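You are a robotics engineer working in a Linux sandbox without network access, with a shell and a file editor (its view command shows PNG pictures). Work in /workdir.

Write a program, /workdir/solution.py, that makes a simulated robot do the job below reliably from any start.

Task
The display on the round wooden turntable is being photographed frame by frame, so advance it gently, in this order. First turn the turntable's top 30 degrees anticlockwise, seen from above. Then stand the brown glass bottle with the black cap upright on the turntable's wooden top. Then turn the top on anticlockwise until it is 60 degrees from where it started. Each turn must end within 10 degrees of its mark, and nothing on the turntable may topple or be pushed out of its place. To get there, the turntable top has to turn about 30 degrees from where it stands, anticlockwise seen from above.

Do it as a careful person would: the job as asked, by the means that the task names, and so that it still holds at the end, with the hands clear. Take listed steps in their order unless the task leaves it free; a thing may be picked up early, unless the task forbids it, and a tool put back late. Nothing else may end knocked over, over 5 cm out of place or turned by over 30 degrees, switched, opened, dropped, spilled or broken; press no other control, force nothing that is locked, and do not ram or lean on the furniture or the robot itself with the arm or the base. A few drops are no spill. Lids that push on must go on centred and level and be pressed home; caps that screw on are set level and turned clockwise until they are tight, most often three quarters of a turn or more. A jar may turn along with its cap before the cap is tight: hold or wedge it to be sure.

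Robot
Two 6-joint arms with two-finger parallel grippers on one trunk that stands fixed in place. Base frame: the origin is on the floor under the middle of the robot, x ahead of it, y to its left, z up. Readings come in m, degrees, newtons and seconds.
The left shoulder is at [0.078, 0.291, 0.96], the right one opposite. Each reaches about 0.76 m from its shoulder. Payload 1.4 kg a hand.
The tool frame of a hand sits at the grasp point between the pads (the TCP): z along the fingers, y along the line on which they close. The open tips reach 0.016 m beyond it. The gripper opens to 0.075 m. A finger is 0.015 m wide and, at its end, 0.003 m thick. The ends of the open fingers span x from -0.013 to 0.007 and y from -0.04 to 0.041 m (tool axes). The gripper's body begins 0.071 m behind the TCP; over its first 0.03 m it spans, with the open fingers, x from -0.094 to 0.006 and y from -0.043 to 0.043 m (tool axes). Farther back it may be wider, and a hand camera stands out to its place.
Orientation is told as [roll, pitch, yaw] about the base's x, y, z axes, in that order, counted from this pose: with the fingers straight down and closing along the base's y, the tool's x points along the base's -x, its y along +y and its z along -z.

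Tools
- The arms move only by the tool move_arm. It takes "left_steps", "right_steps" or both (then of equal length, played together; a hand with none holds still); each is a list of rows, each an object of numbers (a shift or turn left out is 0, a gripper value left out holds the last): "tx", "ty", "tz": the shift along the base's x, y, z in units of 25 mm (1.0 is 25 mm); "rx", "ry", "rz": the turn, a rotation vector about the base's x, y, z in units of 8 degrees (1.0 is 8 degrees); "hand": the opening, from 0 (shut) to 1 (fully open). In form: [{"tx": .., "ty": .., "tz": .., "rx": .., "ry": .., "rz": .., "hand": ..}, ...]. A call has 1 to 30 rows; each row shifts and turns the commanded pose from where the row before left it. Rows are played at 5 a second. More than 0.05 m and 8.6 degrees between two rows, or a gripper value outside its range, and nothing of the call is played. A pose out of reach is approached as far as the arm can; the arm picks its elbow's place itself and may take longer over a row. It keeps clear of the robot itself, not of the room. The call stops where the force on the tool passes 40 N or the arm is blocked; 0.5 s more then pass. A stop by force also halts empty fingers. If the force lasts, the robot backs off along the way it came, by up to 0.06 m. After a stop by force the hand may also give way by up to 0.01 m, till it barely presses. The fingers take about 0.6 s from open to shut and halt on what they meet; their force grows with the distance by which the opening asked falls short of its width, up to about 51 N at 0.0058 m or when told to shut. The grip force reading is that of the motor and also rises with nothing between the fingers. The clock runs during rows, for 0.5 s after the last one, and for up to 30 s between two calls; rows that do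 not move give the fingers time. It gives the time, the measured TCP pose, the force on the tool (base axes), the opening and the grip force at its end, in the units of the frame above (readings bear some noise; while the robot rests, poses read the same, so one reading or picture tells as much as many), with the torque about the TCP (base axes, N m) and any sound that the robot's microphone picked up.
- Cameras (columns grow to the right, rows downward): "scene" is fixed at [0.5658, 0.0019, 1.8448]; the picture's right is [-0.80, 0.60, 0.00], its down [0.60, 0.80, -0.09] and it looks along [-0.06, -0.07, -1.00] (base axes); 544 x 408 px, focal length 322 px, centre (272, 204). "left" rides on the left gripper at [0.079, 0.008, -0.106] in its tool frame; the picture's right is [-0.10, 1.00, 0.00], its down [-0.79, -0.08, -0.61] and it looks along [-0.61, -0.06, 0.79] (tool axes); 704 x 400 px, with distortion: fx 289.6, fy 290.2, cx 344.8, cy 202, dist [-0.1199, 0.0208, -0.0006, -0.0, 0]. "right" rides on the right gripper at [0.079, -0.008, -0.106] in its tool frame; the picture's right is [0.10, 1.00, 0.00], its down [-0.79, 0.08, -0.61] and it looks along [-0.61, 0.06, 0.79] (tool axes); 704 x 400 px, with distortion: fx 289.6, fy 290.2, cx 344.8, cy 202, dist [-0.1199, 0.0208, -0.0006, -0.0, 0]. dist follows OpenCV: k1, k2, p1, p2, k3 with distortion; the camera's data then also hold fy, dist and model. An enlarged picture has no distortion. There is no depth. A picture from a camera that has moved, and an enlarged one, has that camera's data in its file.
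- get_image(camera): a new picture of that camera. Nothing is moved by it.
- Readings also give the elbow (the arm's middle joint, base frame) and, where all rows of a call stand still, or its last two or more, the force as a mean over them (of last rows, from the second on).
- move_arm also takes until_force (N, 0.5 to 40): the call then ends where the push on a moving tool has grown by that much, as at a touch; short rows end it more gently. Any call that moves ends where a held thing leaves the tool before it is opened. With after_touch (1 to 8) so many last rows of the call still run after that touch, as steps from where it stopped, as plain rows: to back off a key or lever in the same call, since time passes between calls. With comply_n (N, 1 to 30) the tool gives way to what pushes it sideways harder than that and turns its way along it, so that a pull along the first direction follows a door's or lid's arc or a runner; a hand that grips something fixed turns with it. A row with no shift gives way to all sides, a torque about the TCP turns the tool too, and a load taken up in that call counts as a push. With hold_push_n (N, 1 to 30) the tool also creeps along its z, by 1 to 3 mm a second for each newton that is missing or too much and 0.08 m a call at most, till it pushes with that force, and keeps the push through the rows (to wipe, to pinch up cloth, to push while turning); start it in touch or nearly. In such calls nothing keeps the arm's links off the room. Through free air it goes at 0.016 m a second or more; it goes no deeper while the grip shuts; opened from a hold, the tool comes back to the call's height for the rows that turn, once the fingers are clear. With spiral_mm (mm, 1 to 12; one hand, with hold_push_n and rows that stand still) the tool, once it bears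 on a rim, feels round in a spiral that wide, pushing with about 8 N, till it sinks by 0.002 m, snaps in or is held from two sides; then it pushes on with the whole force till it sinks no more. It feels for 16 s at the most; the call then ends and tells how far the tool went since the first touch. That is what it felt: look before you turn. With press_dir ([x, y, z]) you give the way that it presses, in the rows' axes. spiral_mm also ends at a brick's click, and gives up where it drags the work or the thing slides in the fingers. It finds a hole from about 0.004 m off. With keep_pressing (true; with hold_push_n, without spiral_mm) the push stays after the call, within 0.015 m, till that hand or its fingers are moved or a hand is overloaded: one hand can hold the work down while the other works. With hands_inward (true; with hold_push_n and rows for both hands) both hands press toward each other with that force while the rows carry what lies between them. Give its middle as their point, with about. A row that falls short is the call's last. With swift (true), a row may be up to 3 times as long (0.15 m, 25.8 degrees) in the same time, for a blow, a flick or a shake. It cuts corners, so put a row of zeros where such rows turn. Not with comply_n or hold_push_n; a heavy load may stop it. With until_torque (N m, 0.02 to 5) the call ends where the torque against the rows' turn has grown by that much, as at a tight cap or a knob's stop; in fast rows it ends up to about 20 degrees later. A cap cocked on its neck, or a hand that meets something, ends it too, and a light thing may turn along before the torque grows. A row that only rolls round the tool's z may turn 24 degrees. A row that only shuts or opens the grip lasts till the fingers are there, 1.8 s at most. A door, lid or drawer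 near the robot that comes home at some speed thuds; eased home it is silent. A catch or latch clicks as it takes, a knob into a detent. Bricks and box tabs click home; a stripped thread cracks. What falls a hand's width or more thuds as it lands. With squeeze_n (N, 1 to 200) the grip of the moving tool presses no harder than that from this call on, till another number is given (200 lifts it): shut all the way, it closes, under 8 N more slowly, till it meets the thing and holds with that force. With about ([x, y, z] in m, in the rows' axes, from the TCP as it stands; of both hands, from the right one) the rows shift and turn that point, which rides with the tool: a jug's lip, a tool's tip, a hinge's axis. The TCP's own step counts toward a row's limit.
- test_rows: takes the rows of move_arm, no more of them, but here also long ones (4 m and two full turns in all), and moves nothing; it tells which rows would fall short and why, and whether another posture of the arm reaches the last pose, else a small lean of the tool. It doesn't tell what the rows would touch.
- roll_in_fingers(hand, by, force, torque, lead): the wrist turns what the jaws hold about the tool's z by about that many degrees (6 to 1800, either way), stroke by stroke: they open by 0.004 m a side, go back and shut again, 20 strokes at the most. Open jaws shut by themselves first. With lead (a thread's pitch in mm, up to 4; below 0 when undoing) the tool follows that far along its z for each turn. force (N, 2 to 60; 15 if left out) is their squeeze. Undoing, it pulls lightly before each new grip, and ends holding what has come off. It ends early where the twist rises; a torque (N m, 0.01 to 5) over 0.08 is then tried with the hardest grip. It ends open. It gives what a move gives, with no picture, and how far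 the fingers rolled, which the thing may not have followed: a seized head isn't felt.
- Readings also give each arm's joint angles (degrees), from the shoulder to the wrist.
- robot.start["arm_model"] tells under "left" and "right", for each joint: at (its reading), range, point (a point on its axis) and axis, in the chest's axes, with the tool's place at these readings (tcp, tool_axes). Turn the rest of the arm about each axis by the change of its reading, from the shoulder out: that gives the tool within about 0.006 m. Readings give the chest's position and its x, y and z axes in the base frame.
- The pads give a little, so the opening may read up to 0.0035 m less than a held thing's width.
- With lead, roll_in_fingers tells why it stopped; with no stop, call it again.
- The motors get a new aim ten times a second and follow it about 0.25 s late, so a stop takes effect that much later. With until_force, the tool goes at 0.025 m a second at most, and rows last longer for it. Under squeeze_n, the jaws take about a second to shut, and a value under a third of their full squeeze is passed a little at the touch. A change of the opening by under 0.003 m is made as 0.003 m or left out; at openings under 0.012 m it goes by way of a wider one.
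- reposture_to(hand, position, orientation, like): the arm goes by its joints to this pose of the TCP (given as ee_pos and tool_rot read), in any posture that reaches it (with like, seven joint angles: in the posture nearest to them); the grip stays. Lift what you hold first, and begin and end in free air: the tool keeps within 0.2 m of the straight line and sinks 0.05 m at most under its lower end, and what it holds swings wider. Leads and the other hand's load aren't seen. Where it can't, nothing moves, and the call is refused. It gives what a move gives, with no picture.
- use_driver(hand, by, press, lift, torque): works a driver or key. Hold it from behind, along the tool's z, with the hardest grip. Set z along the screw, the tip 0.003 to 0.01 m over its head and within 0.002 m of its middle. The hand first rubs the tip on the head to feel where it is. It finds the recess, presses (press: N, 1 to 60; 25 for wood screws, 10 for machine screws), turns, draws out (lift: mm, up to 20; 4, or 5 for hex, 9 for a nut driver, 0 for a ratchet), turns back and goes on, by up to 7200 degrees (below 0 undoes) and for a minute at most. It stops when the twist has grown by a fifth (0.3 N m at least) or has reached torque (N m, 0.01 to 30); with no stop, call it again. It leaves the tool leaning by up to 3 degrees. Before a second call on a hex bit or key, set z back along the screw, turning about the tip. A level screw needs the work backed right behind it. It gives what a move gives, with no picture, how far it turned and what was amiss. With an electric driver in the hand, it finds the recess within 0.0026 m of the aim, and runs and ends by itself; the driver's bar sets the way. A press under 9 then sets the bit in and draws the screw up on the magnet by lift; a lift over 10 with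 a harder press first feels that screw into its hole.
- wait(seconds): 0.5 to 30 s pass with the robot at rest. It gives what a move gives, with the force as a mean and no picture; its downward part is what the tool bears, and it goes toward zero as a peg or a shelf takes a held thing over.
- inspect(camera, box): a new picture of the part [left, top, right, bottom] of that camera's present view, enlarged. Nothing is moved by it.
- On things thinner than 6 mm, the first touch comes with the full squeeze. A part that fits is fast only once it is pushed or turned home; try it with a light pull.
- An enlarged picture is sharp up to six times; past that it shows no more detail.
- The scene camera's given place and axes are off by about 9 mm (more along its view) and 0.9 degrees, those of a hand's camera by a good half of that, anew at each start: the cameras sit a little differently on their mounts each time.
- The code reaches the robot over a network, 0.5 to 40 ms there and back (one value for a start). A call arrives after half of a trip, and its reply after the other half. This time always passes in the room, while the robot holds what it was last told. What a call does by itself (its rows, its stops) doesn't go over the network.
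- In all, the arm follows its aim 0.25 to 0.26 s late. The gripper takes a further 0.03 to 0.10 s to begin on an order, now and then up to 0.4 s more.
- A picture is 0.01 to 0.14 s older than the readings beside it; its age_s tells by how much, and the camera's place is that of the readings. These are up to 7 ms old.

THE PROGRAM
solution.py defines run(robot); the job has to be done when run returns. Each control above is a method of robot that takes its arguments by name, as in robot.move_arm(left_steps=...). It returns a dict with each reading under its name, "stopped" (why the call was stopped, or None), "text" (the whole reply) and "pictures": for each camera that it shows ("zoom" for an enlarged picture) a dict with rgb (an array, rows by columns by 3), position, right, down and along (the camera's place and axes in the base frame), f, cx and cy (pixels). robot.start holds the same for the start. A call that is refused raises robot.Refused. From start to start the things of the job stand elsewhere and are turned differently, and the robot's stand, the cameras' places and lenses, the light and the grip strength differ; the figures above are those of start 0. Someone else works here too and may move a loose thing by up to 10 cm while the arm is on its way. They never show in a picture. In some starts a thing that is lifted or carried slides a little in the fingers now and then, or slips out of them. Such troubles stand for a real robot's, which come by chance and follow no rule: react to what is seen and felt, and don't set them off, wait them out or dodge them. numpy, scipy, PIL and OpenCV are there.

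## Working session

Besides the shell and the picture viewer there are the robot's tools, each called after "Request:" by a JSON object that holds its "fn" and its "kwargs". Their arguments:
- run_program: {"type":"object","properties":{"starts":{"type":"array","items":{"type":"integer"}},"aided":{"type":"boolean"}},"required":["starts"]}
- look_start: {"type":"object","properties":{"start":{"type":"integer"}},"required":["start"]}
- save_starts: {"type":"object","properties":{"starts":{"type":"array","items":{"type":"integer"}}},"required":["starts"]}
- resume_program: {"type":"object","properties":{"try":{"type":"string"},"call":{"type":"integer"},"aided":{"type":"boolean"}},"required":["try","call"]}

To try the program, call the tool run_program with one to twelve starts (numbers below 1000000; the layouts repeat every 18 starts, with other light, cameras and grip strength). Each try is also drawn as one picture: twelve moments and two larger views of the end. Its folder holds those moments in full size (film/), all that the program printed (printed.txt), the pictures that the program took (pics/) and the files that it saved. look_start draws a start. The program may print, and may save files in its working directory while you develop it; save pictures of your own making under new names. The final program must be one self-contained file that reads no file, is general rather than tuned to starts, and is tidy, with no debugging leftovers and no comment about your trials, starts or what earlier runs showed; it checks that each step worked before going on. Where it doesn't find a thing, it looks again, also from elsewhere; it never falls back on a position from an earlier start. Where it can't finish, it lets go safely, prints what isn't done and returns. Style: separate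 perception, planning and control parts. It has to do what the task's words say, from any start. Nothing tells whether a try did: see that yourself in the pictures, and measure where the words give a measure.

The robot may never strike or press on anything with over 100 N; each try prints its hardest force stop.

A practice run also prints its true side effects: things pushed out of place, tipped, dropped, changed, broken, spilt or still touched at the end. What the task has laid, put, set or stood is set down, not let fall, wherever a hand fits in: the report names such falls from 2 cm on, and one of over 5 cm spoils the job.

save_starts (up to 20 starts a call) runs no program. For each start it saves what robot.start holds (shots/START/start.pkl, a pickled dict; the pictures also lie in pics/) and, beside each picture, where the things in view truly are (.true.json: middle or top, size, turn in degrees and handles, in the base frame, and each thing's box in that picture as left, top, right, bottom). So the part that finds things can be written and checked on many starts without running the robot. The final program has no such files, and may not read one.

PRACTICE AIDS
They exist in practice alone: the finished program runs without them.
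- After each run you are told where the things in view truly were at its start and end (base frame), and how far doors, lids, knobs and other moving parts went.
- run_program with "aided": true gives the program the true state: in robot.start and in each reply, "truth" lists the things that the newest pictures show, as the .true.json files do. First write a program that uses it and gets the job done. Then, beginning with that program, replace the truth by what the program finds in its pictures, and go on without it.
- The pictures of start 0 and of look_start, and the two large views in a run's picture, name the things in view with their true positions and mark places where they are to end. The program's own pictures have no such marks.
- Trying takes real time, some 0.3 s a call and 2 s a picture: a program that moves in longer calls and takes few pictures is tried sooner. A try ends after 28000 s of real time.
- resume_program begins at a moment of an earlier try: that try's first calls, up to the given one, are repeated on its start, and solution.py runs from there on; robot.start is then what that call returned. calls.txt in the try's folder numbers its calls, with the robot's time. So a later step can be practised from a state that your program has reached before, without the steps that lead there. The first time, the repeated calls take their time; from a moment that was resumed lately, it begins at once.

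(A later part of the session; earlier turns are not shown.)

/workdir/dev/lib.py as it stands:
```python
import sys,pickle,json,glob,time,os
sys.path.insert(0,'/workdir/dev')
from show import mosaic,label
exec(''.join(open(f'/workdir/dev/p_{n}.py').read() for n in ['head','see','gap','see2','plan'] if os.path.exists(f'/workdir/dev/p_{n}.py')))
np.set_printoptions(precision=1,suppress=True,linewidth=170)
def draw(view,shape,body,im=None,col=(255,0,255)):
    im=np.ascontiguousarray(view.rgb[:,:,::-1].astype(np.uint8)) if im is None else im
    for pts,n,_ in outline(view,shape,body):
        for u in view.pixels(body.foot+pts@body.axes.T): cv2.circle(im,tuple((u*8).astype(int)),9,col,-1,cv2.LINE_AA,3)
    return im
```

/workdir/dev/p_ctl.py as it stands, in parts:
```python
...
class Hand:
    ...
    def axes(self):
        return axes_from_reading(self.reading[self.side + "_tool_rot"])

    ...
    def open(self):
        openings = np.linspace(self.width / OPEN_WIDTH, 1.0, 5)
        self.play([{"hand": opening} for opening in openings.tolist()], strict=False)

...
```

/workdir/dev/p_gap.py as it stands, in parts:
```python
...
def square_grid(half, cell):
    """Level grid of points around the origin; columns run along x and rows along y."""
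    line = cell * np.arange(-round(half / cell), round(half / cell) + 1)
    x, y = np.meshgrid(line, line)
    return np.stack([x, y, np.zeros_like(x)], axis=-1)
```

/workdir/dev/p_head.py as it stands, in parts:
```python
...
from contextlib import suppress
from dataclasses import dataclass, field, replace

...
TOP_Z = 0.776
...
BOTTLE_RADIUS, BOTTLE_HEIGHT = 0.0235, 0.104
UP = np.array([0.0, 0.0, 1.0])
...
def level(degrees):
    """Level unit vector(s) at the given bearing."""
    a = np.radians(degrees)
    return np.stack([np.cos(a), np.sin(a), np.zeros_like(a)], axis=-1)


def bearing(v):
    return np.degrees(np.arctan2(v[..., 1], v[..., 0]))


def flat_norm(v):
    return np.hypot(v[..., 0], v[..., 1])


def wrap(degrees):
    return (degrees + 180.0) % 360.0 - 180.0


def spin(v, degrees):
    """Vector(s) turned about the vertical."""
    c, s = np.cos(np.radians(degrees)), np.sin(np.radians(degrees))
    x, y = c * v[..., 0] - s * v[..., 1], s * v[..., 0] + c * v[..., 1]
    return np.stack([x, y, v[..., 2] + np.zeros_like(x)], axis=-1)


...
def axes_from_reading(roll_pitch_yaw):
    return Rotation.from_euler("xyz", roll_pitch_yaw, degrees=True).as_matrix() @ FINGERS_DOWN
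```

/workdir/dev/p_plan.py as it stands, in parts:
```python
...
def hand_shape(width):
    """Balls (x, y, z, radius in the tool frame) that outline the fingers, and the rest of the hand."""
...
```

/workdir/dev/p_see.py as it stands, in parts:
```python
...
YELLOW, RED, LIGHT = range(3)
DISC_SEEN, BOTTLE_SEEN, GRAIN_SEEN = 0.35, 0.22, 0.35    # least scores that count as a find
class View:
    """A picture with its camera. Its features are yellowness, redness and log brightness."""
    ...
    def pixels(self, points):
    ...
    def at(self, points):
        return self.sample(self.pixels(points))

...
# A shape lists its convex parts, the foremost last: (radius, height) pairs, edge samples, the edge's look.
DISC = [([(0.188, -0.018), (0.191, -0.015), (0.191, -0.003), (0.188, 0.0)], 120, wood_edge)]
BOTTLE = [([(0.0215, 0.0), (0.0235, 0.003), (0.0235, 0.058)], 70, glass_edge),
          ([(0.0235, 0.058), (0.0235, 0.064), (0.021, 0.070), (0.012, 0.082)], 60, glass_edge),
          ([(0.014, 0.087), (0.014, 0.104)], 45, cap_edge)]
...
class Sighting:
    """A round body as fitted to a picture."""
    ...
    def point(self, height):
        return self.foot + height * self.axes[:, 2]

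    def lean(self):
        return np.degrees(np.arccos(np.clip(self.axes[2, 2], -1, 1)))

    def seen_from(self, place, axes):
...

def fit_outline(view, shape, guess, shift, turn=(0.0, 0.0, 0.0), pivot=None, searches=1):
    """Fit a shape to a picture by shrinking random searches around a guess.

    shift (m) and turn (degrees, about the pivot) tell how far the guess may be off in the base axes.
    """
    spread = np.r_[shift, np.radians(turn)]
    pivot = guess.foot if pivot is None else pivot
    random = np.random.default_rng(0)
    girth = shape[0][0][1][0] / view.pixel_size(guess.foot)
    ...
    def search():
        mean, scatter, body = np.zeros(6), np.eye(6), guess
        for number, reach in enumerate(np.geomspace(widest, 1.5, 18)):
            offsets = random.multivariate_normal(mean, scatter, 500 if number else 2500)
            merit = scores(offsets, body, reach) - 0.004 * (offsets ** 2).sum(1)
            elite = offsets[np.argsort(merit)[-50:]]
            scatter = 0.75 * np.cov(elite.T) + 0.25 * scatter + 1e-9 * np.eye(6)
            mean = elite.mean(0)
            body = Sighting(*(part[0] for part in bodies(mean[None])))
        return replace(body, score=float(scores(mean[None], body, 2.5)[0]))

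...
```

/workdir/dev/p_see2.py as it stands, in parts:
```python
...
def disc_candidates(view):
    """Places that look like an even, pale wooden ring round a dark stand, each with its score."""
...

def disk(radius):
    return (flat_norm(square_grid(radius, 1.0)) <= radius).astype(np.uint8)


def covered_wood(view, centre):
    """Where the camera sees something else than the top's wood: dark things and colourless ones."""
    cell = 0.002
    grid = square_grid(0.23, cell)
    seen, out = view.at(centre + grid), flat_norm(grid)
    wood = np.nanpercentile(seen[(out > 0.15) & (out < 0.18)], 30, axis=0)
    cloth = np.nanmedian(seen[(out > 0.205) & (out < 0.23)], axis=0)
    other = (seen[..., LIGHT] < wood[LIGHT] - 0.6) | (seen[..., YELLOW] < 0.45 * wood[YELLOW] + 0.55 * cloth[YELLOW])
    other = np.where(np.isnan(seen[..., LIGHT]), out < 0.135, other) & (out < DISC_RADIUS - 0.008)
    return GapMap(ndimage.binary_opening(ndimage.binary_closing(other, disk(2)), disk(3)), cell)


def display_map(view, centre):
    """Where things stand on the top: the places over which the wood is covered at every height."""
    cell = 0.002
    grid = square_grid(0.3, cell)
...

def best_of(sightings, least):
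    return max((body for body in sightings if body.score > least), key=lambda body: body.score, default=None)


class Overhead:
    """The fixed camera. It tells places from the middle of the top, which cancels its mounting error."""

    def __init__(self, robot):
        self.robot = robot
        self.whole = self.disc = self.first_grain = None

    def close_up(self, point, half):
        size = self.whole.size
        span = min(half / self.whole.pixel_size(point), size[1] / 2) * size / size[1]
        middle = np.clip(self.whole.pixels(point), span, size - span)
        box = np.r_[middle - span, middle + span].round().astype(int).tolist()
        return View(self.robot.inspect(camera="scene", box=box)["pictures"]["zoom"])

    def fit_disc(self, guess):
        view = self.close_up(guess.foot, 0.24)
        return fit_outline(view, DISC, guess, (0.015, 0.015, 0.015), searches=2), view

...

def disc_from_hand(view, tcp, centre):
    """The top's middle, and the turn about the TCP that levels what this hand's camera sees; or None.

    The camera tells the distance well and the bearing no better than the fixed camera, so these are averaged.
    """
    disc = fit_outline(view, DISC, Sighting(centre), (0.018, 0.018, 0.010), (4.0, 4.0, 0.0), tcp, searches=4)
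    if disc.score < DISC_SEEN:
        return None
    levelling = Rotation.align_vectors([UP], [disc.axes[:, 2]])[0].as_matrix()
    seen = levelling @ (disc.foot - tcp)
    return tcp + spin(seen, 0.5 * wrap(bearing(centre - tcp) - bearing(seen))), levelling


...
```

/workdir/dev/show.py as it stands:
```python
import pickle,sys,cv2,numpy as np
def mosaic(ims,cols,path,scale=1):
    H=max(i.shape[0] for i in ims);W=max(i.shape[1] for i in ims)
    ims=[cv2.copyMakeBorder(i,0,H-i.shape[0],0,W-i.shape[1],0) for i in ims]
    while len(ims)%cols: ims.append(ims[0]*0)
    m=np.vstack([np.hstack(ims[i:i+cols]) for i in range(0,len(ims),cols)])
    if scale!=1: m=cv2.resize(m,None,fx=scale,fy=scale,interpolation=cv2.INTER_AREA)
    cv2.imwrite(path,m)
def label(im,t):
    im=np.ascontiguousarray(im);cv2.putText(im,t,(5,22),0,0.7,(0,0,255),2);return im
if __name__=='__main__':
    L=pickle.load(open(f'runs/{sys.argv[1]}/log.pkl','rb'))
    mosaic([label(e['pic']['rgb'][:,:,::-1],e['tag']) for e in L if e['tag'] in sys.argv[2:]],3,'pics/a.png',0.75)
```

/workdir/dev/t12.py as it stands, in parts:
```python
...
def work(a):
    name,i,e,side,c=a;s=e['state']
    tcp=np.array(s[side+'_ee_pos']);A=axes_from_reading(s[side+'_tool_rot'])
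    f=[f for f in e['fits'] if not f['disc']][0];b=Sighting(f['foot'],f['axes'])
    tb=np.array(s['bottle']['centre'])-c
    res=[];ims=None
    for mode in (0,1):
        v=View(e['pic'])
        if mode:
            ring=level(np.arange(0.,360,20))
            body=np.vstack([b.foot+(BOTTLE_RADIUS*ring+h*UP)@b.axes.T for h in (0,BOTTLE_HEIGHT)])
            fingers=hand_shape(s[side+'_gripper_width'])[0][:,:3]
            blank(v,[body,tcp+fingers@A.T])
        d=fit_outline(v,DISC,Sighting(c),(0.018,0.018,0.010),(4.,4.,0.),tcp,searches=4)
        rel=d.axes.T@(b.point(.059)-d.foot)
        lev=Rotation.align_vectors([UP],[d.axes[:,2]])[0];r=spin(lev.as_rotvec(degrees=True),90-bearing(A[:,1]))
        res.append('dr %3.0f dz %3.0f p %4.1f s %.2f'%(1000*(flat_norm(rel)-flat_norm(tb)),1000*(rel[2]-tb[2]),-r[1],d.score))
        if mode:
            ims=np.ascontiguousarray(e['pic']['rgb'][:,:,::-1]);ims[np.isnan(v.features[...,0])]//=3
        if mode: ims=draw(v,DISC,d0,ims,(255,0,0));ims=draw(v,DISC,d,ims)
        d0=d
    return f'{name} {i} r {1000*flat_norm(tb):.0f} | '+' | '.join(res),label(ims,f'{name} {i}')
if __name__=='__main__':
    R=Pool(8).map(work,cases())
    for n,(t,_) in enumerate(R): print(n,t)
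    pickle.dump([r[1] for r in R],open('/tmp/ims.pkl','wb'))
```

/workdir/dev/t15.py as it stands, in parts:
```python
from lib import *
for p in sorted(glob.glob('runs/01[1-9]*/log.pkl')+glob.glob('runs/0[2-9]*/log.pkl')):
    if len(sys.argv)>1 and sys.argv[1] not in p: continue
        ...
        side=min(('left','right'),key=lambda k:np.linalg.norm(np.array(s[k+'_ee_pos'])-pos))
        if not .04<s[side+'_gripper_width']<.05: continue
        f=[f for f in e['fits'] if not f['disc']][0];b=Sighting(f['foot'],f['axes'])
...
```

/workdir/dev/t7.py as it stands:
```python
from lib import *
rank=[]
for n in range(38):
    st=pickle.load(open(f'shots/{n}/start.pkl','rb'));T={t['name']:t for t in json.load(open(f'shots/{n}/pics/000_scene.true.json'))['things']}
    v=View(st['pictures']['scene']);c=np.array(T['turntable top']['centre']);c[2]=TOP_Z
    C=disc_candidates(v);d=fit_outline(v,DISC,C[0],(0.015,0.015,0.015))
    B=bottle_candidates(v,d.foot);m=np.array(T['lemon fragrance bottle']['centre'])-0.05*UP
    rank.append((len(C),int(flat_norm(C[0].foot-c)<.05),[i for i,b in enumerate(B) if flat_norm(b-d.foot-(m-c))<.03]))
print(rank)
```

```bash
cd /workdir; cp -r dev dev_bak1; python3 - <<'F'
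import re
def sub(path,a,b,n=1):
    s=open(path).read(); assert s.count(a)>=1,(path,a); open(path,'w').write(s.replace(a,b) if n==0 else s.replace(a,b,n))
sub('dev/p_head.py','from dataclasses','from copy import copy\nfrom dataclasses')
sub('dev/p_see.py','''            elite = offsets[np.argsort(merit)[-50:]]
            scatter = 0.75 * np.cov(elite.T) + 0.25 * scatter + 1e-9 * np.eye(6)
            mean = elite.mean(0)
''','''            steps = offsets[np.argsort(merit)[-50:]] - mean
            scatter = 0.75 * steps.T @ steps / len(steps) + 0.25 * scatter + 1e-9 * np.eye(6)
            mean = mean + steps.mean(0)
''')
sub('dev/p_see.py','''    def lean(self):
        return np.degrees(np.arccos(np.clip(self.axes[2, 2], -1, 1)))
''','''    def wrapping(self, radius, height):
        """Points of a cylinder round the body."""
        ring = radius * level(np.arange(0.0, 360, 20))
        return self.foot + np.vstack([ring, ring + height * UP]) @ self.axes.T
''')
s=open('dev/p_see2.py').read()
i=s.index('def disc_from_hand');
s=s[:i]+'''def wood_only(view, centre, hidden):
    """A copy of the view in which the top's wood is the yellowest thing, and sets of points are blanked."""
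    covered = np.zeros(view.size[::-1], np.uint8)
    for points in hidden:
        cv2.fillConvexPoly(covered, cv2.convexHull(view.pixels(points).round().astype(np.int32)), 1)
    view = copy(view)
    view.features = np.where(cv2.dilate(covered, disk(6))[..., None], np.nan, view.features)
    ring = view.at(centre + np.array([0.12, 0.14, 0.16])[:, None, None] * level(np.arange(0.0, 360, 2)))
    ring = ring[np.isfinite(ring[..., LIGHT])]
    if len(ring):
        off = view.features - np.median(ring[ring[:, LIGHT] >= np.percentile(ring[:, LIGHT], 35)], axis=0)
        unlike = np.maximum(off[..., YELLOW] - 0.05, 0) + np.maximum(np.abs(off[..., RED]) - 0.015, 0)
        view.features[..., YELLOW] -= 3 * unlike
    return view


def disc_from_hand(view, tcp, centre, hidden):
    """The top's middle, and the turn about the TCP that levels what this hand's camera sees; or None.

    The camera tells the distance well and the bearing no better than the fixed camera, so these are averaged.
    """
    disc = fit_outline(wood_only(view, centre, hidden), DISC, Sighting(centre), (0.018, 0.018, 0.010),
                       (4.0, 4.0, 0.0), tcp, searches=3)
    if disc.score < DISC_SEEN:
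        return None
    levelling = Rotation.align_vectors([UP], [disc.axes[:, 2]])[0].as_matrix()
    seen = levelling @ (disc.foot - tcp)
    return tcp + spin(seen, 0.5 * wrap(bearing(centre - tcp) - bearing(seen))), levelling


def bottle_from_hand(view, guess, doubt, lean=3.0, least=BOTTLE_SEEN):
    """The bottle near the guess, which may be off by doubt (m) and lean (degrees); or None."""
    shift = (doubt, doubt, min(doubt, 0.012))
    bottle = fit_outline(view, BOTTLE, guess, shift, (lean, lean, 0.0), guess.point(0.05), searches=3)
    return bottle if bottle.score > least else None
'''
i=s.index('def best_of');j=s.index('class Overhead');s=s[:i]+s[j:]
open('dev/p_see2.py','w').write(s)
F
cat > dev/t16.py <<'F'
from lib import *
from multiprocessing import Pool
def work(p):
    L=pickle.load(open(p,'rb'));o=[];hold=None
    for i,e in enumerate(L):
        s=e['state']
        if e['where'][1]!='look' or not e['fits'] : continue
        v=View(e['pic'])
        side=min(('left','right'),key=lambda k:np.linalg.norm(np.array(s[k+'_ee_pos'])-v.position))
        tcp=np.array(s[side+'_ee_pos']);A=axes_from_reading(s[side+'_tool_rot']);w=s[side+'_gripper_width'];f=e['fits'][0]
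        if f['disc'] and w<.02:
            d=fit_outline(wood_only(v,f['guess'][0],[tcp+hand_shape(w)[0][:,:3]@A.T]),DISC,Sighting(*f['guess']),*f['args'],searches=3)
            o.append('D %.2f>%.2f %s'%(f['score'],d.score,str(((d.axes.T@(d.foot-tcp)-f['axes'].T@(f['foot']-tcp))*1000).round().astype(int).tolist()).replace(' ','')))
        elif not f['disc']:
            b=fit_outline(v,BOTTLE,Sighting(*f['guess']),*f['args'],**f['kw'])
            o.append('%.2f>%.2f:%.0f'%(f['score'],b.score,1000*np.linalg.norm(b.point(.05)-Sighting(f['foot'],f['axes']).point(.05))))
    return p.split('/')[1]+' '+' '.join(o[:10]).replace('0.','.')
if __name__=='__main__':
    print('\n'.join(Pool(2).map(work,sorted(glob.glob('runs/01[1-7]*/log.pkl')))))
F
OMP_NUM_THREADS=1 python3 dev/t16.py; python3 dev/t7.py
```

```text
011_start0 D .86>.79 [2,1,9] .72>.81:9 .69>.73:1 .48>.56:1 .42>.50:3 .37>.52:4 .37>.44:3 .31>.41:3
011_start3 D .87>.82 [3,0,9] .74>.77:3 .59>.69:5 .55>.58:1 .41>.49:5 .42>.45:2 .40>.47:4 .41>.42:0 D .88>.68 [17,11,6]
012_start1 D .76>.80 [-3,4,-6] .77>.76:0 .65>.68:2 .49>.43:3 .36>.51:3 .45>.61:3 .45>.60:2 .44>.62:2 D .81>.72 [32,2,-19] D .80>.74 [17,-17,-11]
012_start4 D .83>.81 [2,2,5] .79>.83:5 .67>.77:4 .51>.49:3 .50>.58:4 .49>.55:4 .45>.53:3 .43>.55:4 D .80>.77 [0,2,6]
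012_start6 D .87>.78 [2,1,5] .64>.71:2 .47>.61:1 .48>.55:2 .39>.52:3 .44>.50:3 .39>.48:4 .39>.46:3 D .80>.66 [21,16,-13] D .78>.74 [-3,2,2]
012_start7 D .76>.69 [28,15,-6] .60>.71:1 .56>.72:2 .42>.42:2 .45>.40:2 .39>.46:1 .39>.49:2 .36>.44:1 D .71>.71 [6,2,-1]
012_start8 D .77>.70 [24,13,4] .61>.70:4 .55>.68:2 .46>.61:2 .37>.53:3 .40>.53:4 .40>.50:4 .43>.47:1 D .80>.69 [14,9,4]
012_start9 D .82>.79 [0,1,6] .75>.81:8 .75>.75:1 .42>.52:4 .38>.47:4
014_start1 D .75>.66 [15,-24,-33] .82>.81:8 .69>.63:6 .63>.64:1 .49>.53:2 .51>.56:2 .52>.56:2 .51>.57:2 D .80>.77 [0,-3,6]
017_start1 D .75>.78 [-4,3,-7] .81>.80:8 .69>.63:8 .65>.65:0 .47>.50:1 .49>.49:1 .46>.47:3 .50>.53:1 D .76>.76 [-1,1,5]
017_start10 D .79>.82 [3,2,7] .56>.56:2 .59>.70:1 .54>.57:1 .46>.54:4 .46>.46:1 .45>.46:1 .47>.47:1 D .71>.55 [19,6,-4]
017_start11 D .80>.66 [28,15,-4] .65>.71:4 .55>.68:2 .48>.53:1 .39>.47:3 .39>.46:1 .40>.44:2 .40>.45:1 D .78>.65 [19,9,2]
017_start12 D .85>.73 [0,-1,5] .69>.78:8 .67>.78:4 .40>.53:2 .35>.50:4 .44>.55:3 .44>.42:2 .49>.52:1 D .79>.74 [-4,1,-7]
017_start13 D .83>.80 [0,-1,5] .72>.75:11 .54>.75:6 .64>.65:1 .57>.57:0 .54>.56:1 .54>.55:1 .50>.53:1 D .79>.78 [-10,2,-12] D .78>.80 [-10,3,-10]
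017_start9 D .82>.76 [0,1,3] .70>.82:9 .76>.76:1 .39>.51:3 .36>.47:4 .41>.44:2 .38>.44:3 .33>.36:7 D .89>.78 [0,0,3] D .79>.75 [-3,1,-2]
[(1, 1, [0]), (2, 1, [0]), (3, 1, [0]), (1, 1, [0]), (1, 1, [0]), (3, 1, [0]), (2, 1, [0]), (2, 1, [0]), (1, 1, [0]), (1, 1, [0]), (1, 1, [0]), (3, 1, [0]), (2, 1, [0]), (3, 1, [0]), (1, 1, [0]), (1, 1, [0]), (1, 1, [0]), (2, 1, [0]), (1, 1, [0]), (1, 1, [0]), (1, 1, [0]), (1, 1, [0]), (1, 1, [0]), (1, 1, [0]), (3, 1, [0]), (1, 1, [0]), (1, 1, [0]), (1, 1, [0]), (1, 1, [0]), (2, 1, [0]), (2, 1, [0]), (1, 1, [0]), (1, 1, [0]), (1, 1, [0]), (1, 1, [0]), (1, 1, [0]), (2, 1, [0]), (2, 1, [0])]
```

```bash
cd /workdir; cat > dev/t17.py <<'F'
from lib import *
ims=[]
for a in sys.argv[1:]:
    r,i=a.split(':');e=pickle.load(open(f'runs/{r}/log.pkl','rb'))[int(i)];s=e['state'];v=View(e['pic'])
    side=min(('left','right'),key=lambda k:np.linalg.norm(np.array(s[k+'_ee_pos'])-v.position))
    tcp=np.array(s[side+'_ee_pos']);A=axes_from_reading(s[side+'_tool_rot']);w=s[side+'_gripper_width'];f=e['fits'][0]
    W=wood_only(v,f['guess'][0],[tcp+hand_shape(w)[0][:,:3]@A.T])
    d=fit_outline(W,DISC,Sighting(*f['guess']),*f['args'],searches=3)
    im=np.ascontiguousarray(e['pic']['rgb'][:,:,::-1]);im=draw(v,DISC,Sighting(f['foot'],f['axes']),im,(255,0,0));ims.append(label(draw(v,DISC,d,im),a))
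    y=cv2.cvtColor(np.clip(np.nan_to_num(W.features[...,0],nan=-1)*600+100,0,255).astype(np.uint8),cv2.COLOR_GRAY2BGR);ims.append(draw(v,DISC,d,y))
mosaic(ims,2,'pics/a.png',1)
F
python3 dev/t17.py 012_start7:4 014_start1:4 017_start11:3
```

```text
(no output)
```

View /workdir/pics/a.png

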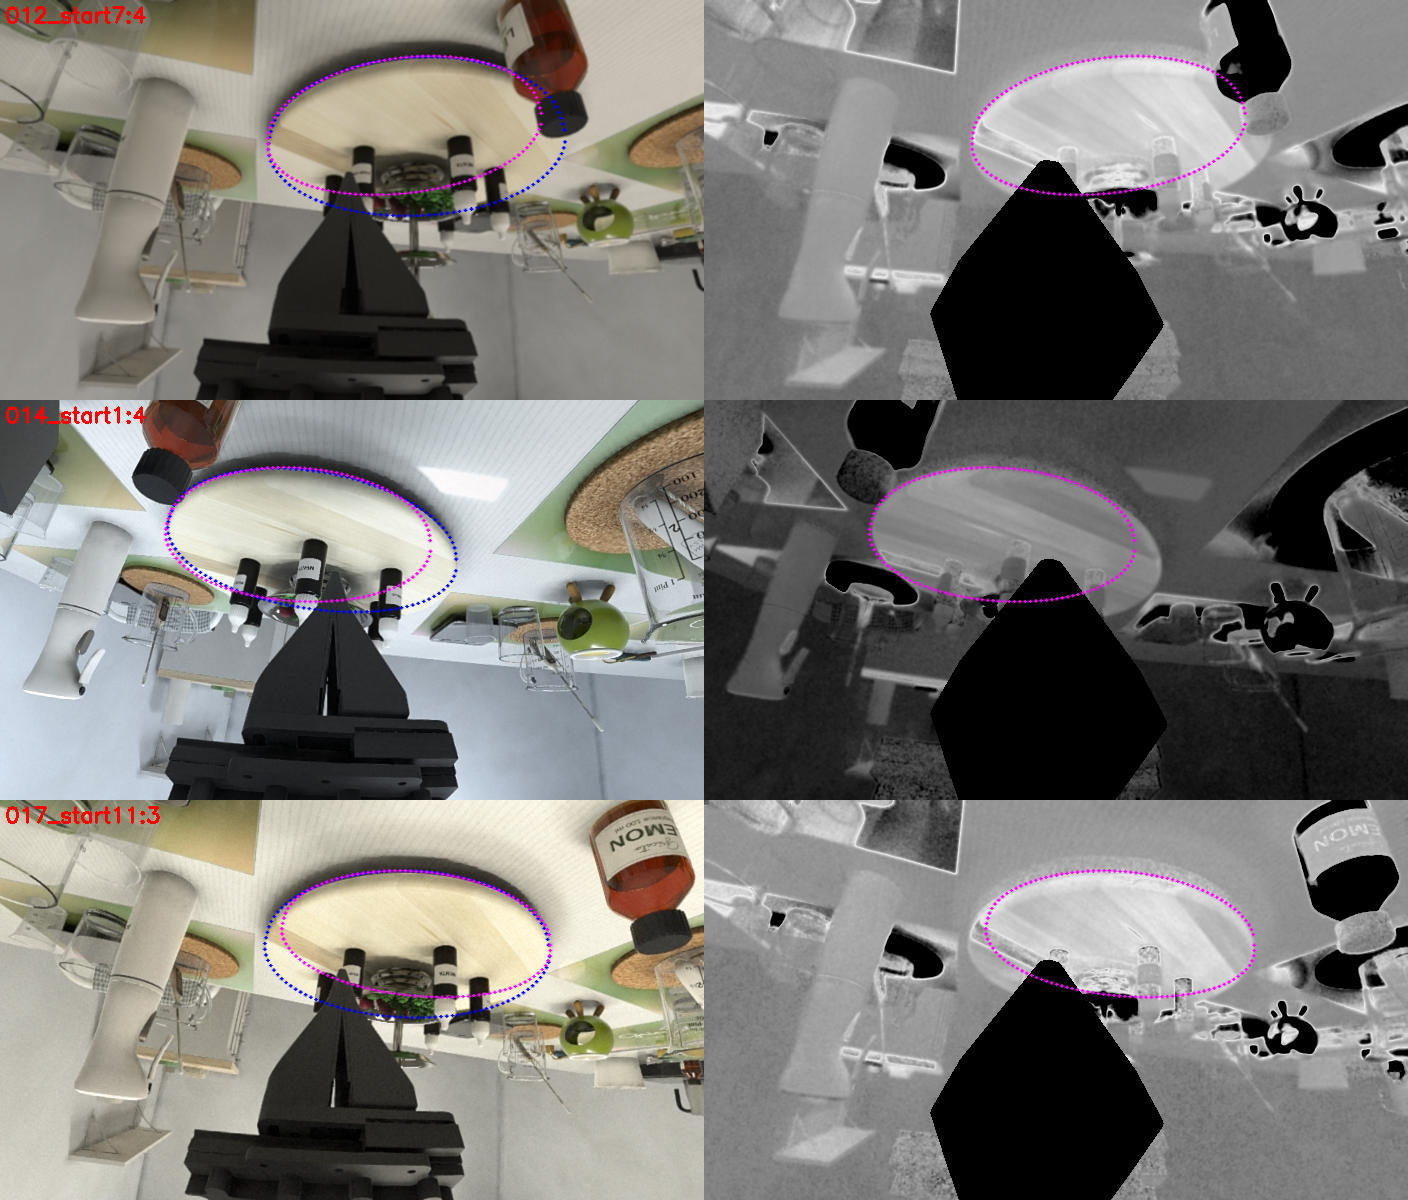

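```bash
cd /workdir; python3 - <<'F'
import pickle
e=pickle.load(open('runs/017_start11/log.pkl','rb'))[3]
print(e['state']['top']);print(e['state']['bottle'])
F
```

```text
{'name': 'turntable top', 'centre': [0.662, -0.069, 0.767], 'handles': [[0.49, 0.011, 0.767]], 'moves': 'turns', 'axis': [0.0, 0.0, 1.0], 'pivot': [0.662, -0.069, 0.76], 'now': 155.0, 'shut_open': [0.0, 360.0]}
{'name': 'lemon fragrance bottle', 'centre': [0.38, -0.025, 0.79], 'size': [0.047, 0.047, 0.1], 'yaw': -48.0, 'tilt': 0, 'foot_top_z': [0.74, 0.84]}
```

```bash
cd /workdir; python3 - <<'F'
def sub(path,a,b):
    s=open(path).read(); assert s.count(a)==1,(path,a); open(path,'w').write(s.replace(a,b))
sub('dev/p_see.py',"120, wood_edge)]","130, wood_edge),\n        ([(0.110, 0.0), (0.110, 0.06)], 0, None)]")
sub('dev/p_see.py',"turn=(0.0, 0.0, 0.0), pivot=None, searches=1):","turn=(0.0, 0.0, 0.0), pivot=None, searches=1, trust=0.004):")
sub('dev/p_see.py',"- 0.004 * (offsets","- trust * (offsets")
F
cat > dev/t18.py <<'F'
from lib import *
import lib
from multiprocessing import Pool
def cases():
    out=[]
    for p in sorted(glob.glob('runs/01[1-9]*/log.pkl')+glob.glob('runs/0[2-9]*/log.pkl')):
        if p.split('/')[1] in('014_start1',): continue
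        L=pickle.load(open(p,'rb'));seen=set()
        for i,e in enumerate(L):
            s=e['state']
            if e['where'][1]!='look' or not e['fits'] or 'top' not in s: continue
            pos=np.array(e['pic']['position'])
            side=min(('left','right'),key=lambda k:np.linalg.norm(np.array(s[k+'_ee_pos'])-pos));w=s[side+'_gripper_width']
            B=[f for f in e['fits'] if not f['disc']]
            key=tuple((pos/.02).round())
            if key in seen: continue
            if w<.02 or (.04<w<.05 and B and s['bottle']['centre'][2]>.797): out.append((p.split('/')[1][4:],i,e,side));seen.add(key)
    return out
def prep(view,centre,hidden,sat,hi,rr):
    covered = np.zeros(view.size[::-1], np.uint8)
    for points in hidden:
        cv2.fillConvexPoly(covered, cv2.convexHull(view.pixels(points).round().astype(np.int32)), 1)
    view = copy(view)
    view.features = np.where(cv2.dilate(covered, disk(6))[..., None], np.nan, view.features)
    ring = view.at(centre + np.array([0.12, 0.14, 0.16])[:, None, None] * level(np.arange(0.0, 360, 2)))
    ring = ring[np.isfinite(ring[..., LIGHT])]
    wood=np.median(ring[ring[:, LIGHT] >= np.percentile(ring[:, LIGHT], 35)], axis=0)
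    off = view.features - wood
    unlike = np.maximum(off[..., YELLOW] - hi, 0) + np.maximum(np.abs(off[..., RED]) - rr, 0)
    view.features[..., YELLOW] = np.maximum(np.minimum(off[...,YELLOW],sat) - 3 * unlike,-.15)
    return view
def mk(pen,shade):
    def edge(inside,outside):
        step = inside - outside
        shaded = np.clip(step[..., LIGHT] / 0.5, 0, 1) * (step[..., YELLOW] > 0)
        return np.clip(np.tanh(step[..., YELLOW] / 0.06) + shade * shaded, -0.3, 1.2) * (outside[..., LIGHT] > 3.0) - pen*np.clip(1+outside[...,YELLOW]/.04,0,1)*(outside[...,LIGHT]>4.6)
    return edge
def work(a):
    name,i,e,side=a;s=e['state'];c=np.array(s['top']['centre']);c[2]=TOP_Z
    tcp=np.array(s[side+'_ee_pos']);A=axes_from_reading(s[side+'_tool_rot']);w=s[side+'_gripper_width'];h=bearing(A[:,1])-90
    v=View(e['pic']);hidden=[tcp+hand_shape(w)[0][:,:3]@A.T];b=None
    if w>.02:
        f=[f for f in e['fits'] if not f['disc']][0];b=fit_outline(v,BOTTLE,Sighting(*f['guess']),*f['args'],**f['kw']);hidden.append(b.wrapping(BOTTLE_RADIUS,BOTTLE_HEIGHT))
    res=[];rng=np.random.default_rng(i);G=[c+rng.normal(0,1,3)*[.008,.008,.004] for _ in range(2)]
    for pr,(pen,shade),trust in MODES:
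        r=[]
        for g in G:
            shape=[(DISC[0][0],130,mk(pen,shade)),DISC[1]]
            d=fit_outline(prep(v,g,hidden,*pr),shape,Sighting(g),(0.018,0.018,0.010),(4.,4.,0.),tcp,searches=2,trust=trust)
            lev=Rotation.align_vectors([UP],[d.axes[:,2]])[0];p=-spin(lev.as_rotvec(degrees=True),-h)[1]
            off=spin(tcp+lev.as_matrix()@(d.foot-tcp)-c,-h)*1000
            if b: 
                tb=np.array(s['bottle']['centre'])-c;rel=d.axes.T@(b.point(.05)-d.foot);off=np.array([flat_norm(rel)-flat_norm(tb),0,rel[2]-tb[2]])*1000
            r.append((off[0],off[2],p,d.score*100))
        res.append(r)
    return f'{name} {i} {"H" if b else ""}',res,label(draw(v,DISC,d,np.ascontiguousarray(e['pic']['rgb'][:,:,::-1])),f'{name} {i}')
MODES=eval(os.environ['M'])
if __name__=='__main__':
    R=Pool(2).map(work,cases());X=np.array([r[1] for r in R]);H=np.array(['H' in r[0] for r in R])
    for n,(t,r,_) in enumerate(R):
        if np.ptp(X[n,:,:,0])>9 or len(MODES)==1 and abs(X[n,0,:,0]+5).max()>12: print(n,t.ljust(14),' | '.join('%3.0f %3.0f s%2.0f'%(*x[:,0],x[:,3].min()) for x in X[n]))
    for m in range(len(MODES)):
        print(MODES[m],'held',X[H,m].mean((0,1)),X[H,m].std((0,1))[:3],'empty',X[~H,m].mean((0,1)),X[~H,m].std((0,1))[:3],'pair',np.abs(np.diff(X[:,m,:,0])).mean().round(1),'min s',X[:,m,:,3].min().round())
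    pickle.dump([r[2] for r in R],open('/tmp/ims.pkl','wb'));print(len(R))
F
export OMP_NUM_THREADS=1; time M="[((9,9,9),(0,.4),.004),((0,.15,.035),(0,.4),.004),((0,.15,.035),(.5,.4),.004),((.02,.12,.025),(.5,.2),.01),((.04,.15,.035),(.3,.4),.01)]" python3 dev/t18.py
```

```text
6 start3 13 H    -18 -18 s61 |  -7  -7 s81 |  -8  -8 s75 |  -8  -8 s75 |  -8  -9 s75
9 start1 4        -5  28 s82 |  -7  -7 s98 |  -7  -7 s97 |  -6  -6 s89 |  -7  -7 s96
17 start4 13 H     19 -15 s31 |  -6  -6 s72 |  -6  -6 s68 |  -6  -6 s70 |  -6  -6 s71
21 start6 12 H    -15 -16 s81 |  -6  -6 s89 |  -6  -6 s86 |  -7  -7 s77 |  -6  -6 s86
22 start6 13 H     27 -13 s30 |  -6  -5 s79 |  -6  -6 s76 |  -5  -5 s76 |  -6  -6 s77
26 start7 4         0   2 s84 |  -0  14 s69 |  -0  -1 s75 |  -1  -1 s67 |   3   1 s77
30 start7 19      -12 -15 s83 |  -4  -4 s85 |  -4  -4 s83 |  -3  -4 s74 |  -4  -4 s85
37 start1 4        -5  28 s81 |  -7  -7 s95 |  -7  -7 s95 |  -7  -7 s87 |  -7  -7 s97
40 start1 15 H      8   8 s52 |   6   8 s50 |   6   0 s50 |   9  11 s50 |   5   7 s49
48 start11 11 H    -9 -11 s50 | -39 -21 s32 | -41 -25 s22 | -39 -21 s28 |  -8  -7 s36
49 start11 13 H   -15 -16 s55 |  -9 -19 s35 |  -9 -19 s33 |  -8  -9 s45 |  -6  -8 s53
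60 start13 16 H   -16 -16 s60 |  -4  -4 s74 |  -5  -5 s72 |  -4  -5 s71 |  -5  -5 s80
64 start9 13 H    -22 -23 s58 | -11 -11 s65 | -11 -12 s63 | -10 -10 s59 | -10 -10 s64
65 start9 14 H     43 -17 s34 |  18  -9 s42 |  23 -10 s31 |  16  -8 s28 |  16 -10 s32
((9, 9, 9), (0, 0.4), 0.004) held [-9.1 -3.2 -2.8 62.3] [9.5 9.2 3.1] empty [-4.4  2.1 -1.  92.5] [9.  6.2 2.8] pair 3.3 min s 30.0
((0, 0.15, 0.035), (0, 0.4), 0.004) held [-7.3 -1.8 -1.1 70.5] [6.  8.3 3. ] empty [-5.5  2.7 -1.1 88.7] [6.6 6.  2.6] pair 1.5 min s 32.0
((0, 0.15, 0.035), (0.5, 0.4), 0.004) held [-7.7 -1.6 -1.1 68.1] [ 6.4 10.   3. ] empty [-5.8  3.  -1.1 87.8] [6.  5.7 2.6] pair 1.2 min s 22.0
((0.02, 0.12, 0.025), (0.5, 0.2), 0.01) held [-7.1 -2.7 -0.9 65.2] [5.9 7.5 2.7] empty [-5.7  3.3 -1.  80. ] [6.  5.7 2.6] pair 1.0 min s 28.0
((0.04, 0.15, 0.035), (0.3, 0.4), 0.01) held [-6.7 -2.7 -0.9 70.6] [4.  7.1 2.6] empty [-5.3  2.4 -1.2 91.8] [6.3 5.5 2.8] pair 0.8 min s 32.0
68
real	1m32.861s
user	2m49.584s
sys	0m7.071s
```

```bash
cd /workdir; python3 - <<'F'
def sub(path,a,b):
    s=open(path).read(); assert s.count(a)==1,(path,a); open(path,'w').write(s.replace(a,b))
sub('dev/p_see.py','''    step = inside - outside
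    shaded = np.clip(step[..., LIGHT] / 0.5, 0, 1) * (step[..., YELLOW] > 0)
    return np.clip(np.tanh(step[..., YELLOW] / 0.06) + 0.4 * shaded, -0.3, 1.2) * (outside[..., LIGHT] > 3.0)
''','''    """For views in which yellowness is counted from that of the wood."""
    step = inside - outside
    shaded = np.clip(step[..., LIGHT] / 0.5, 0, 1) * (step[..., YELLOW] > 0)
    rim = np.clip(np.tanh(step[..., YELLOW] / 0.06) + 0.4 * shaded, -0.3, 1.2) * (outside[..., LIGHT] > 3.0)
    return rim - 0.3 * np.clip(1 + outside[..., YELLOW] / 0.04, 0, 1) * (outside[..., LIGHT] > 4.6)
''')
sub('dev/p_see.py',"searches=1, trust=0.004):","searches=1):")
sub('dev/p_see.py',"- trust * (offsets","- 0.008 * (offsets")
s=open('dev/p_see2.py').read()
i=s.index('def wood_only');j=s.index('def disc_from_hand');s=s[:i]+s[j:]
s=s.replace('def disk(radius):\n    return (flat_norm(square_grid(radius, 1.0)) <= radius).astype(np.uint8)\n','''def disk(radius):
    return (flat_norm(square_grid(radius, 1.0)) <= radius).astype(np.uint8)


def wood_view(view, centre, hidden=()):
    """A copy of the view in which nothing is yellower than the top's wood, and sets of points are blanked."""
    covered = np.zeros(view.size[::-1], np.uint8)
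    for points in hidden:
        cv2.fillConvexPoly(covered, cv2.convexHull(view.pixels(points).round().astype(np.int32)), 1)
    view = copy(view)
    view.features = np.where(cv2.dilate(covered, disk(6))[..., None], np.nan, view.features)
    ring = view.at(centre + np.array([0.12, 0.14, 0.16])[:, None, None] * level(np.arange(0.0, 360, 2)))
    ring = ring[np.isfinite(ring[..., LIGHT])]
    if len(ring):
        off = view.features - np.median(ring[ring[:, LIGHT] >= np.percentile(ring[:, LIGHT], 35)], axis=0)
        unlike = np.maximum(off[..., YELLOW] - 0.15, 0) + np.maximum(np.abs(off[..., RED]) - 0.035, 0)
        view.features[..., YELLOW] = np.maximum(np.minimum(off[..., YELLOW], 0.04) - 3 * unlike, -0.15)
    return view
''')
s=s.replace('wood_only(','wood_view(').replace("tcp, searches=3)\n    if disc","tcp, searches=4)\n    if disc")
s=s.replace("return fit_outline(view, DISC, guess, (0.015, 0.015, 0.015), searches=2), view","return fit_outline(wood_view(view, guess.foot), DISC, guess, (0.015, 0.015, 0.015), searches=2), view")
open('dev/p_see2.py','w').write(s)
F
cat > dev/t19.py <<'F'
from lib import *
from multiprocessing import Pool
def work(p):
    L=pickle.load(open(p,'rb'));o=[]
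    for i,e in enumerate(L[:12]):
        s=e['state']
        if e['where'][1]!='close_up' or not e['fits'] : continue
        v=View(e['pic']);f=e['fits'][0]
        if f['disc']:
            d=fit_outline(wood_view(v,f['guess'][0]),DISC,Sighting(*f['guess']),*f['args'],**f['kw'])
            o.append('D%.2f>%.2f %s'%(f['score'],d.score,str(((d.foot-f['foot'])*1000).round().astype(int).tolist()).replace(' ','')))
        else:
            b=fit_outline(v,BOTTLE,Sighting(*f['guess']),*f['args'],**f['kw'])
            o.append('%.2f>%.2f'%(f['score'],b.score))
    return p.split('/')[1]+' '+' '.join(o[:10]).replace('0.','.')
def work2(n):
    st=pickle.load(open(f'shots/{n}/start.pkl','rb'));v=View(st['pictures']['scene'])
    return ' '.join('%.2f+%.2f'%(g.score,fit_outline(wood_view(v,g.foot),DISC,g,(.015,.015,.015)).score) for g in disc_candidates(v)).replace('0.','.')
if __name__=='__main__':
    P=Pool(2)
    print('\n'.join(P.map(work,sorted(glob.glob('runs/01[1-7]*/log.pkl')))))
    print(' | '.join(P.map(work2,range(38))))
F
OMP_NUM_THREADS=1 python3 dev/t19.py
```

```text
011_start0 D.68>1.02 [-2,0,16] .52>.79 D.67>1.02 [-2,0,15] .52>.79
011_start3 D.66>.85 [-1,0,13] .67>.69 D.66>.85 [0,-1,12] .68>.67
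012_start1 D.88>.93 [0,-4,8] D.25>.24 [-24,-27,-11] .60>.61 D.79>.91 [0,-5,11] .63>.63
012_start4 D.81>.92 [1,-2,8] .54>.61 D.81>.91 [1,-2,8] .54>.61
012_start6 D.75>.92 [4,-4,14] .76>.75 D.79>.91 [3,-4,10] .75>.74
012_start7 D.95>1.04 [1,-1,10] D.01>-.26 [35,4,6] .53>.58 D.92>1.04 [0,-2,11] .56>.60
012_start8 D.55>1.04 [-1,-2,18] .60>.78 D.71>1.04 [0,-2,14] .58>.74
012_start9 D.76>.96 [2,-1,7] .55>.53 D.84>.96 [2,-1,6] .54>.51
014_start1 D.90>.93 [0,-4,7] D.25>.24 [-25,-29,-6] .59>.62 D.80>.91 [1,-5,11] .63>.63
017_start1 D.88>.93 [0,-4,9] D.28>.25 [-30,-33,-7] .62>.62 D.83>.91 [0,-4,9] .61>.62
017_start10 D.68>1.04 [1,0,14] .58>.57 D.77>1.04 [1,-1,11] .57>.55
017_start11 D.75>1.02 [-1,-2,14] .55>.73 D.82>1.02 [-1,-2,13] .58>.72
017_start12 D.51>1.04 [-2,5,24] D.15>-.24 [-72,-17,1] D.06>-.11 [-8,-4,-8] .46>.78 D.54>1.04 [-4,3,24] .44>.78
017_start13 D.57>1.03 [-5,-2,16] D.21>-.21 [88,-11,10] D.12>-.16 [11,-6,-8] .62>.80 D.72>1.03 [-5,-1,13] .61>.80
017_start9 D.76>.96 [2,-1,8] .55>.53 D.82>.96 [2,-1,6] .54>.53
1.14+.98 | 1.08+.91 .33+.33 | .79+.58 .33+.30 .31+-.06 | 1.15+.84 | 1.20+.86 | 1.06+1.04 .40+.20 .39+.27 | 1.12+.87 .84+.40 | 1.00+.97 .38+-.24 | .90+.77 | 1.12+.91 | 1.14+.99 | .85+.59 .47+.33 .32+.11 | 1.12+.98 .45+-.22 | 1.09+1.03 .41+-.12 .39+-.13 | 1.13+1.00 | 1.15+.86 | .89+.70 | .90+.96 .42+.20 | 1.16+.98 | .47+.88 | 1.10+.79 | 1.16+.89 | 1.10+.97 | 1.11+1.02 | 1.14+1.02 .55+.47 .43+-.23 | 1.18+.89 | 1.13+.98 | 1.10+.79 | 1.22+.91 | 1.05+.93 .56+-.07 | 1.07+1.01 .45+-.19 | 1.03+.80 | 1.15+.88 | 1.09+.79 | 1.14+.81 | 1.09+1.02 | 1.11+1.03 .33+.27 | .44+.81 .39+-.22
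```

```bash
cd /workdir; sed -i 's/\[(0.188, -0.018), (0.191, -0.015), (0.191, -0.003), (0.188, 0.0)\]/[(0.190, -0.018), (0.193, -0.015), (0.193, -0.003), (0.190, 0.0)]/' dev/p_see.py
cat > dev/t20.py <<'F'
from lib import *
from multiprocessing import Pool
from t18 import cases
def scene(p):
    L=pickle.load(open(p,'rb'));d=b=None
    for e in L[:8]:
        if e['where'][1]!='close_up' or not e['fits'] or e['fits'][0]['score']<.4: continue
        v=View(e['pic']);f=e['fits'][0]
        if f['disc']: d=d or fit_outline(wood_view(v,f['guess'][0]),DISC,Sighting(*f['guess']),*f['args'],**f['kw'])
        elif b is None:
            g=Sighting(f['foot']+(v.position-f['foot'])*(d.foot[2]-.036-f['foot'][2])/(v.position-f['foot'])[2])
            b=fit_outline(v,BOTTLE,g,*f['args'],**f['kw']);s=e['state']
    t=np.array(s['bottle']['centre'])-s['top']['centre']
    return 1000*np.r_[spin(b.foot-d.foot-t,-bearing(t))[:2],d.foot-np.r_[s['top']['centre'][:2],TOP_Z]]
def hand(a):
    name,i,e,side=a;s=e['state'];c=np.array(s['top']['centre']);c[2]=TOP_Z
    tcp=np.array(s[side+'_ee_pos']);A=axes_from_reading(s[side+'_tool_rot']);w=s[side+'_gripper_width'];h=bearing(A[:,1])-90
    v=View(e['pic']);hidden=[tcp+hand_shape(w)[0][:,:3]@A.T];b=None
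    if w>.02:
        f=[f for f in e['fits'] if not f['disc']][0];b=fit_outline(v,BOTTLE,Sighting(*f['guess']),*f['args'],**f['kw']);hidden.append(b.wrapping(BOTTLE_RADIUS,BOTTLE_HEIGHT))
    g=c+np.random.default_rng(i).normal(0,1,3)*[.008,.008,0]
    d=fit_outline(wood_view(v,g,hidden),DISC,Sighting(g),(0.018,0.018,0.010),(4.,4.,0.),tcp,searches=4)
    lev=Rotation.align_vectors([UP],[d.axes[:,2]])[0]
    off=spin(tcp+lev.as_matrix()@(d.foot-tcp)-c,-h)*1000
    if b:
        tb=np.array(s['bottle']['centre'])-c;rel=d.axes.T@(b.point(.05)-d.foot);off=np.array([flat_norm(rel)-flat_norm(tb),0,rel[2]-tb[2]])*1000
    return b is not None,off[0],off[2],d.score*100,1000*flat_norm(tcp-c)
if __name__=='__main__':
    P=Pool(2)
    S=np.array(P.map(scene,sorted(glob.glob('runs/01[1-7]*/log.pkl'))));print('scene',S.mean(0),S.std(0))
    X=np.array(P.map(hand,cases()));H=X[:,0]>0
    for m in (H,~H): print(X[m,1:4].mean(0),X[m,1:4].std(0),X[m,1:4].min(0),X[m,1:4].max(0))
    print(X[H][:,[4,1,2,3]][np.argsort(X[H,4])].round().astype(int).tolist())
F
OMP_NUM_THREADS=1 python3 dev/t20.py
```

```text
Traceback (most recent call last):
  File "/workdir/dev/t20.py", line 3, in <module>
    from t18 import cases
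  File "/workdir/dev/t18.py", line 57, in <module>
    MODES=eval(os.environ['M'])
               ~~~~~~~~~~^^^^^
KeyError: 'M'
```

```bash
cd /workdir; M="[]" OMP_NUM_THREADS=1 python3 dev/t20.py
```

```text
scene [-2.1 -1.3 -6.9 -5.5  5.4] [ 0.8  2.3  9.9  6.9 10. ]
[-3.8 -2.2 71.3] [ 3.2  3.2 12.7] [-8.5 -9.9 38.1] [10.   7.8 97.3]
[-1.7  0.8 91.7] [6.1 5.8 6.3] [-18.5  -9.5  75.8] [  8.8  17.6 100.8]
[[106, -8, 8, 78], [115, -6, -2, 65], [145, -5, -6, 86], [146, -1, -1, 76], [146, -4, -5, 76], [147, -3, -2, 74], [147, -8, -4, 80], [148, -2, -3, 75], [148, -5, -5, 76], [148, -3, -3, 68], [148, -7, -5, 86], [149, -4, -4, 72], [149, -7, -4, 73], [150, -5, -3, 97], [150, -2, -4, 72], [151, -3, -5, 71], [155, -3, -1, 80], [161, -2, -3, 57], [162, -3, -1, 77], [166, 10, -10, 52], [202, -6, -4, 73], [207, -6, -2, 96], [218, -3, 0, 87], [220, -7, -5, 68], [220, -6, -4, 71], [224, -9, -5, 73], [228, -3, -1, 75], [234, -3, -2, 59], [236, 1, 0, 65], [240, -4, -4, 96], [240, 0, 0, 76], [253, -6, -5, 60], [255, -4, 1, 66], [257, 1, 3, 48], [258, -4, 0, 38], [259, -6, 2, 59], [259, -3, 1, 53], [273, -6, 3, 59], [275, -6, 0, 66]]
```

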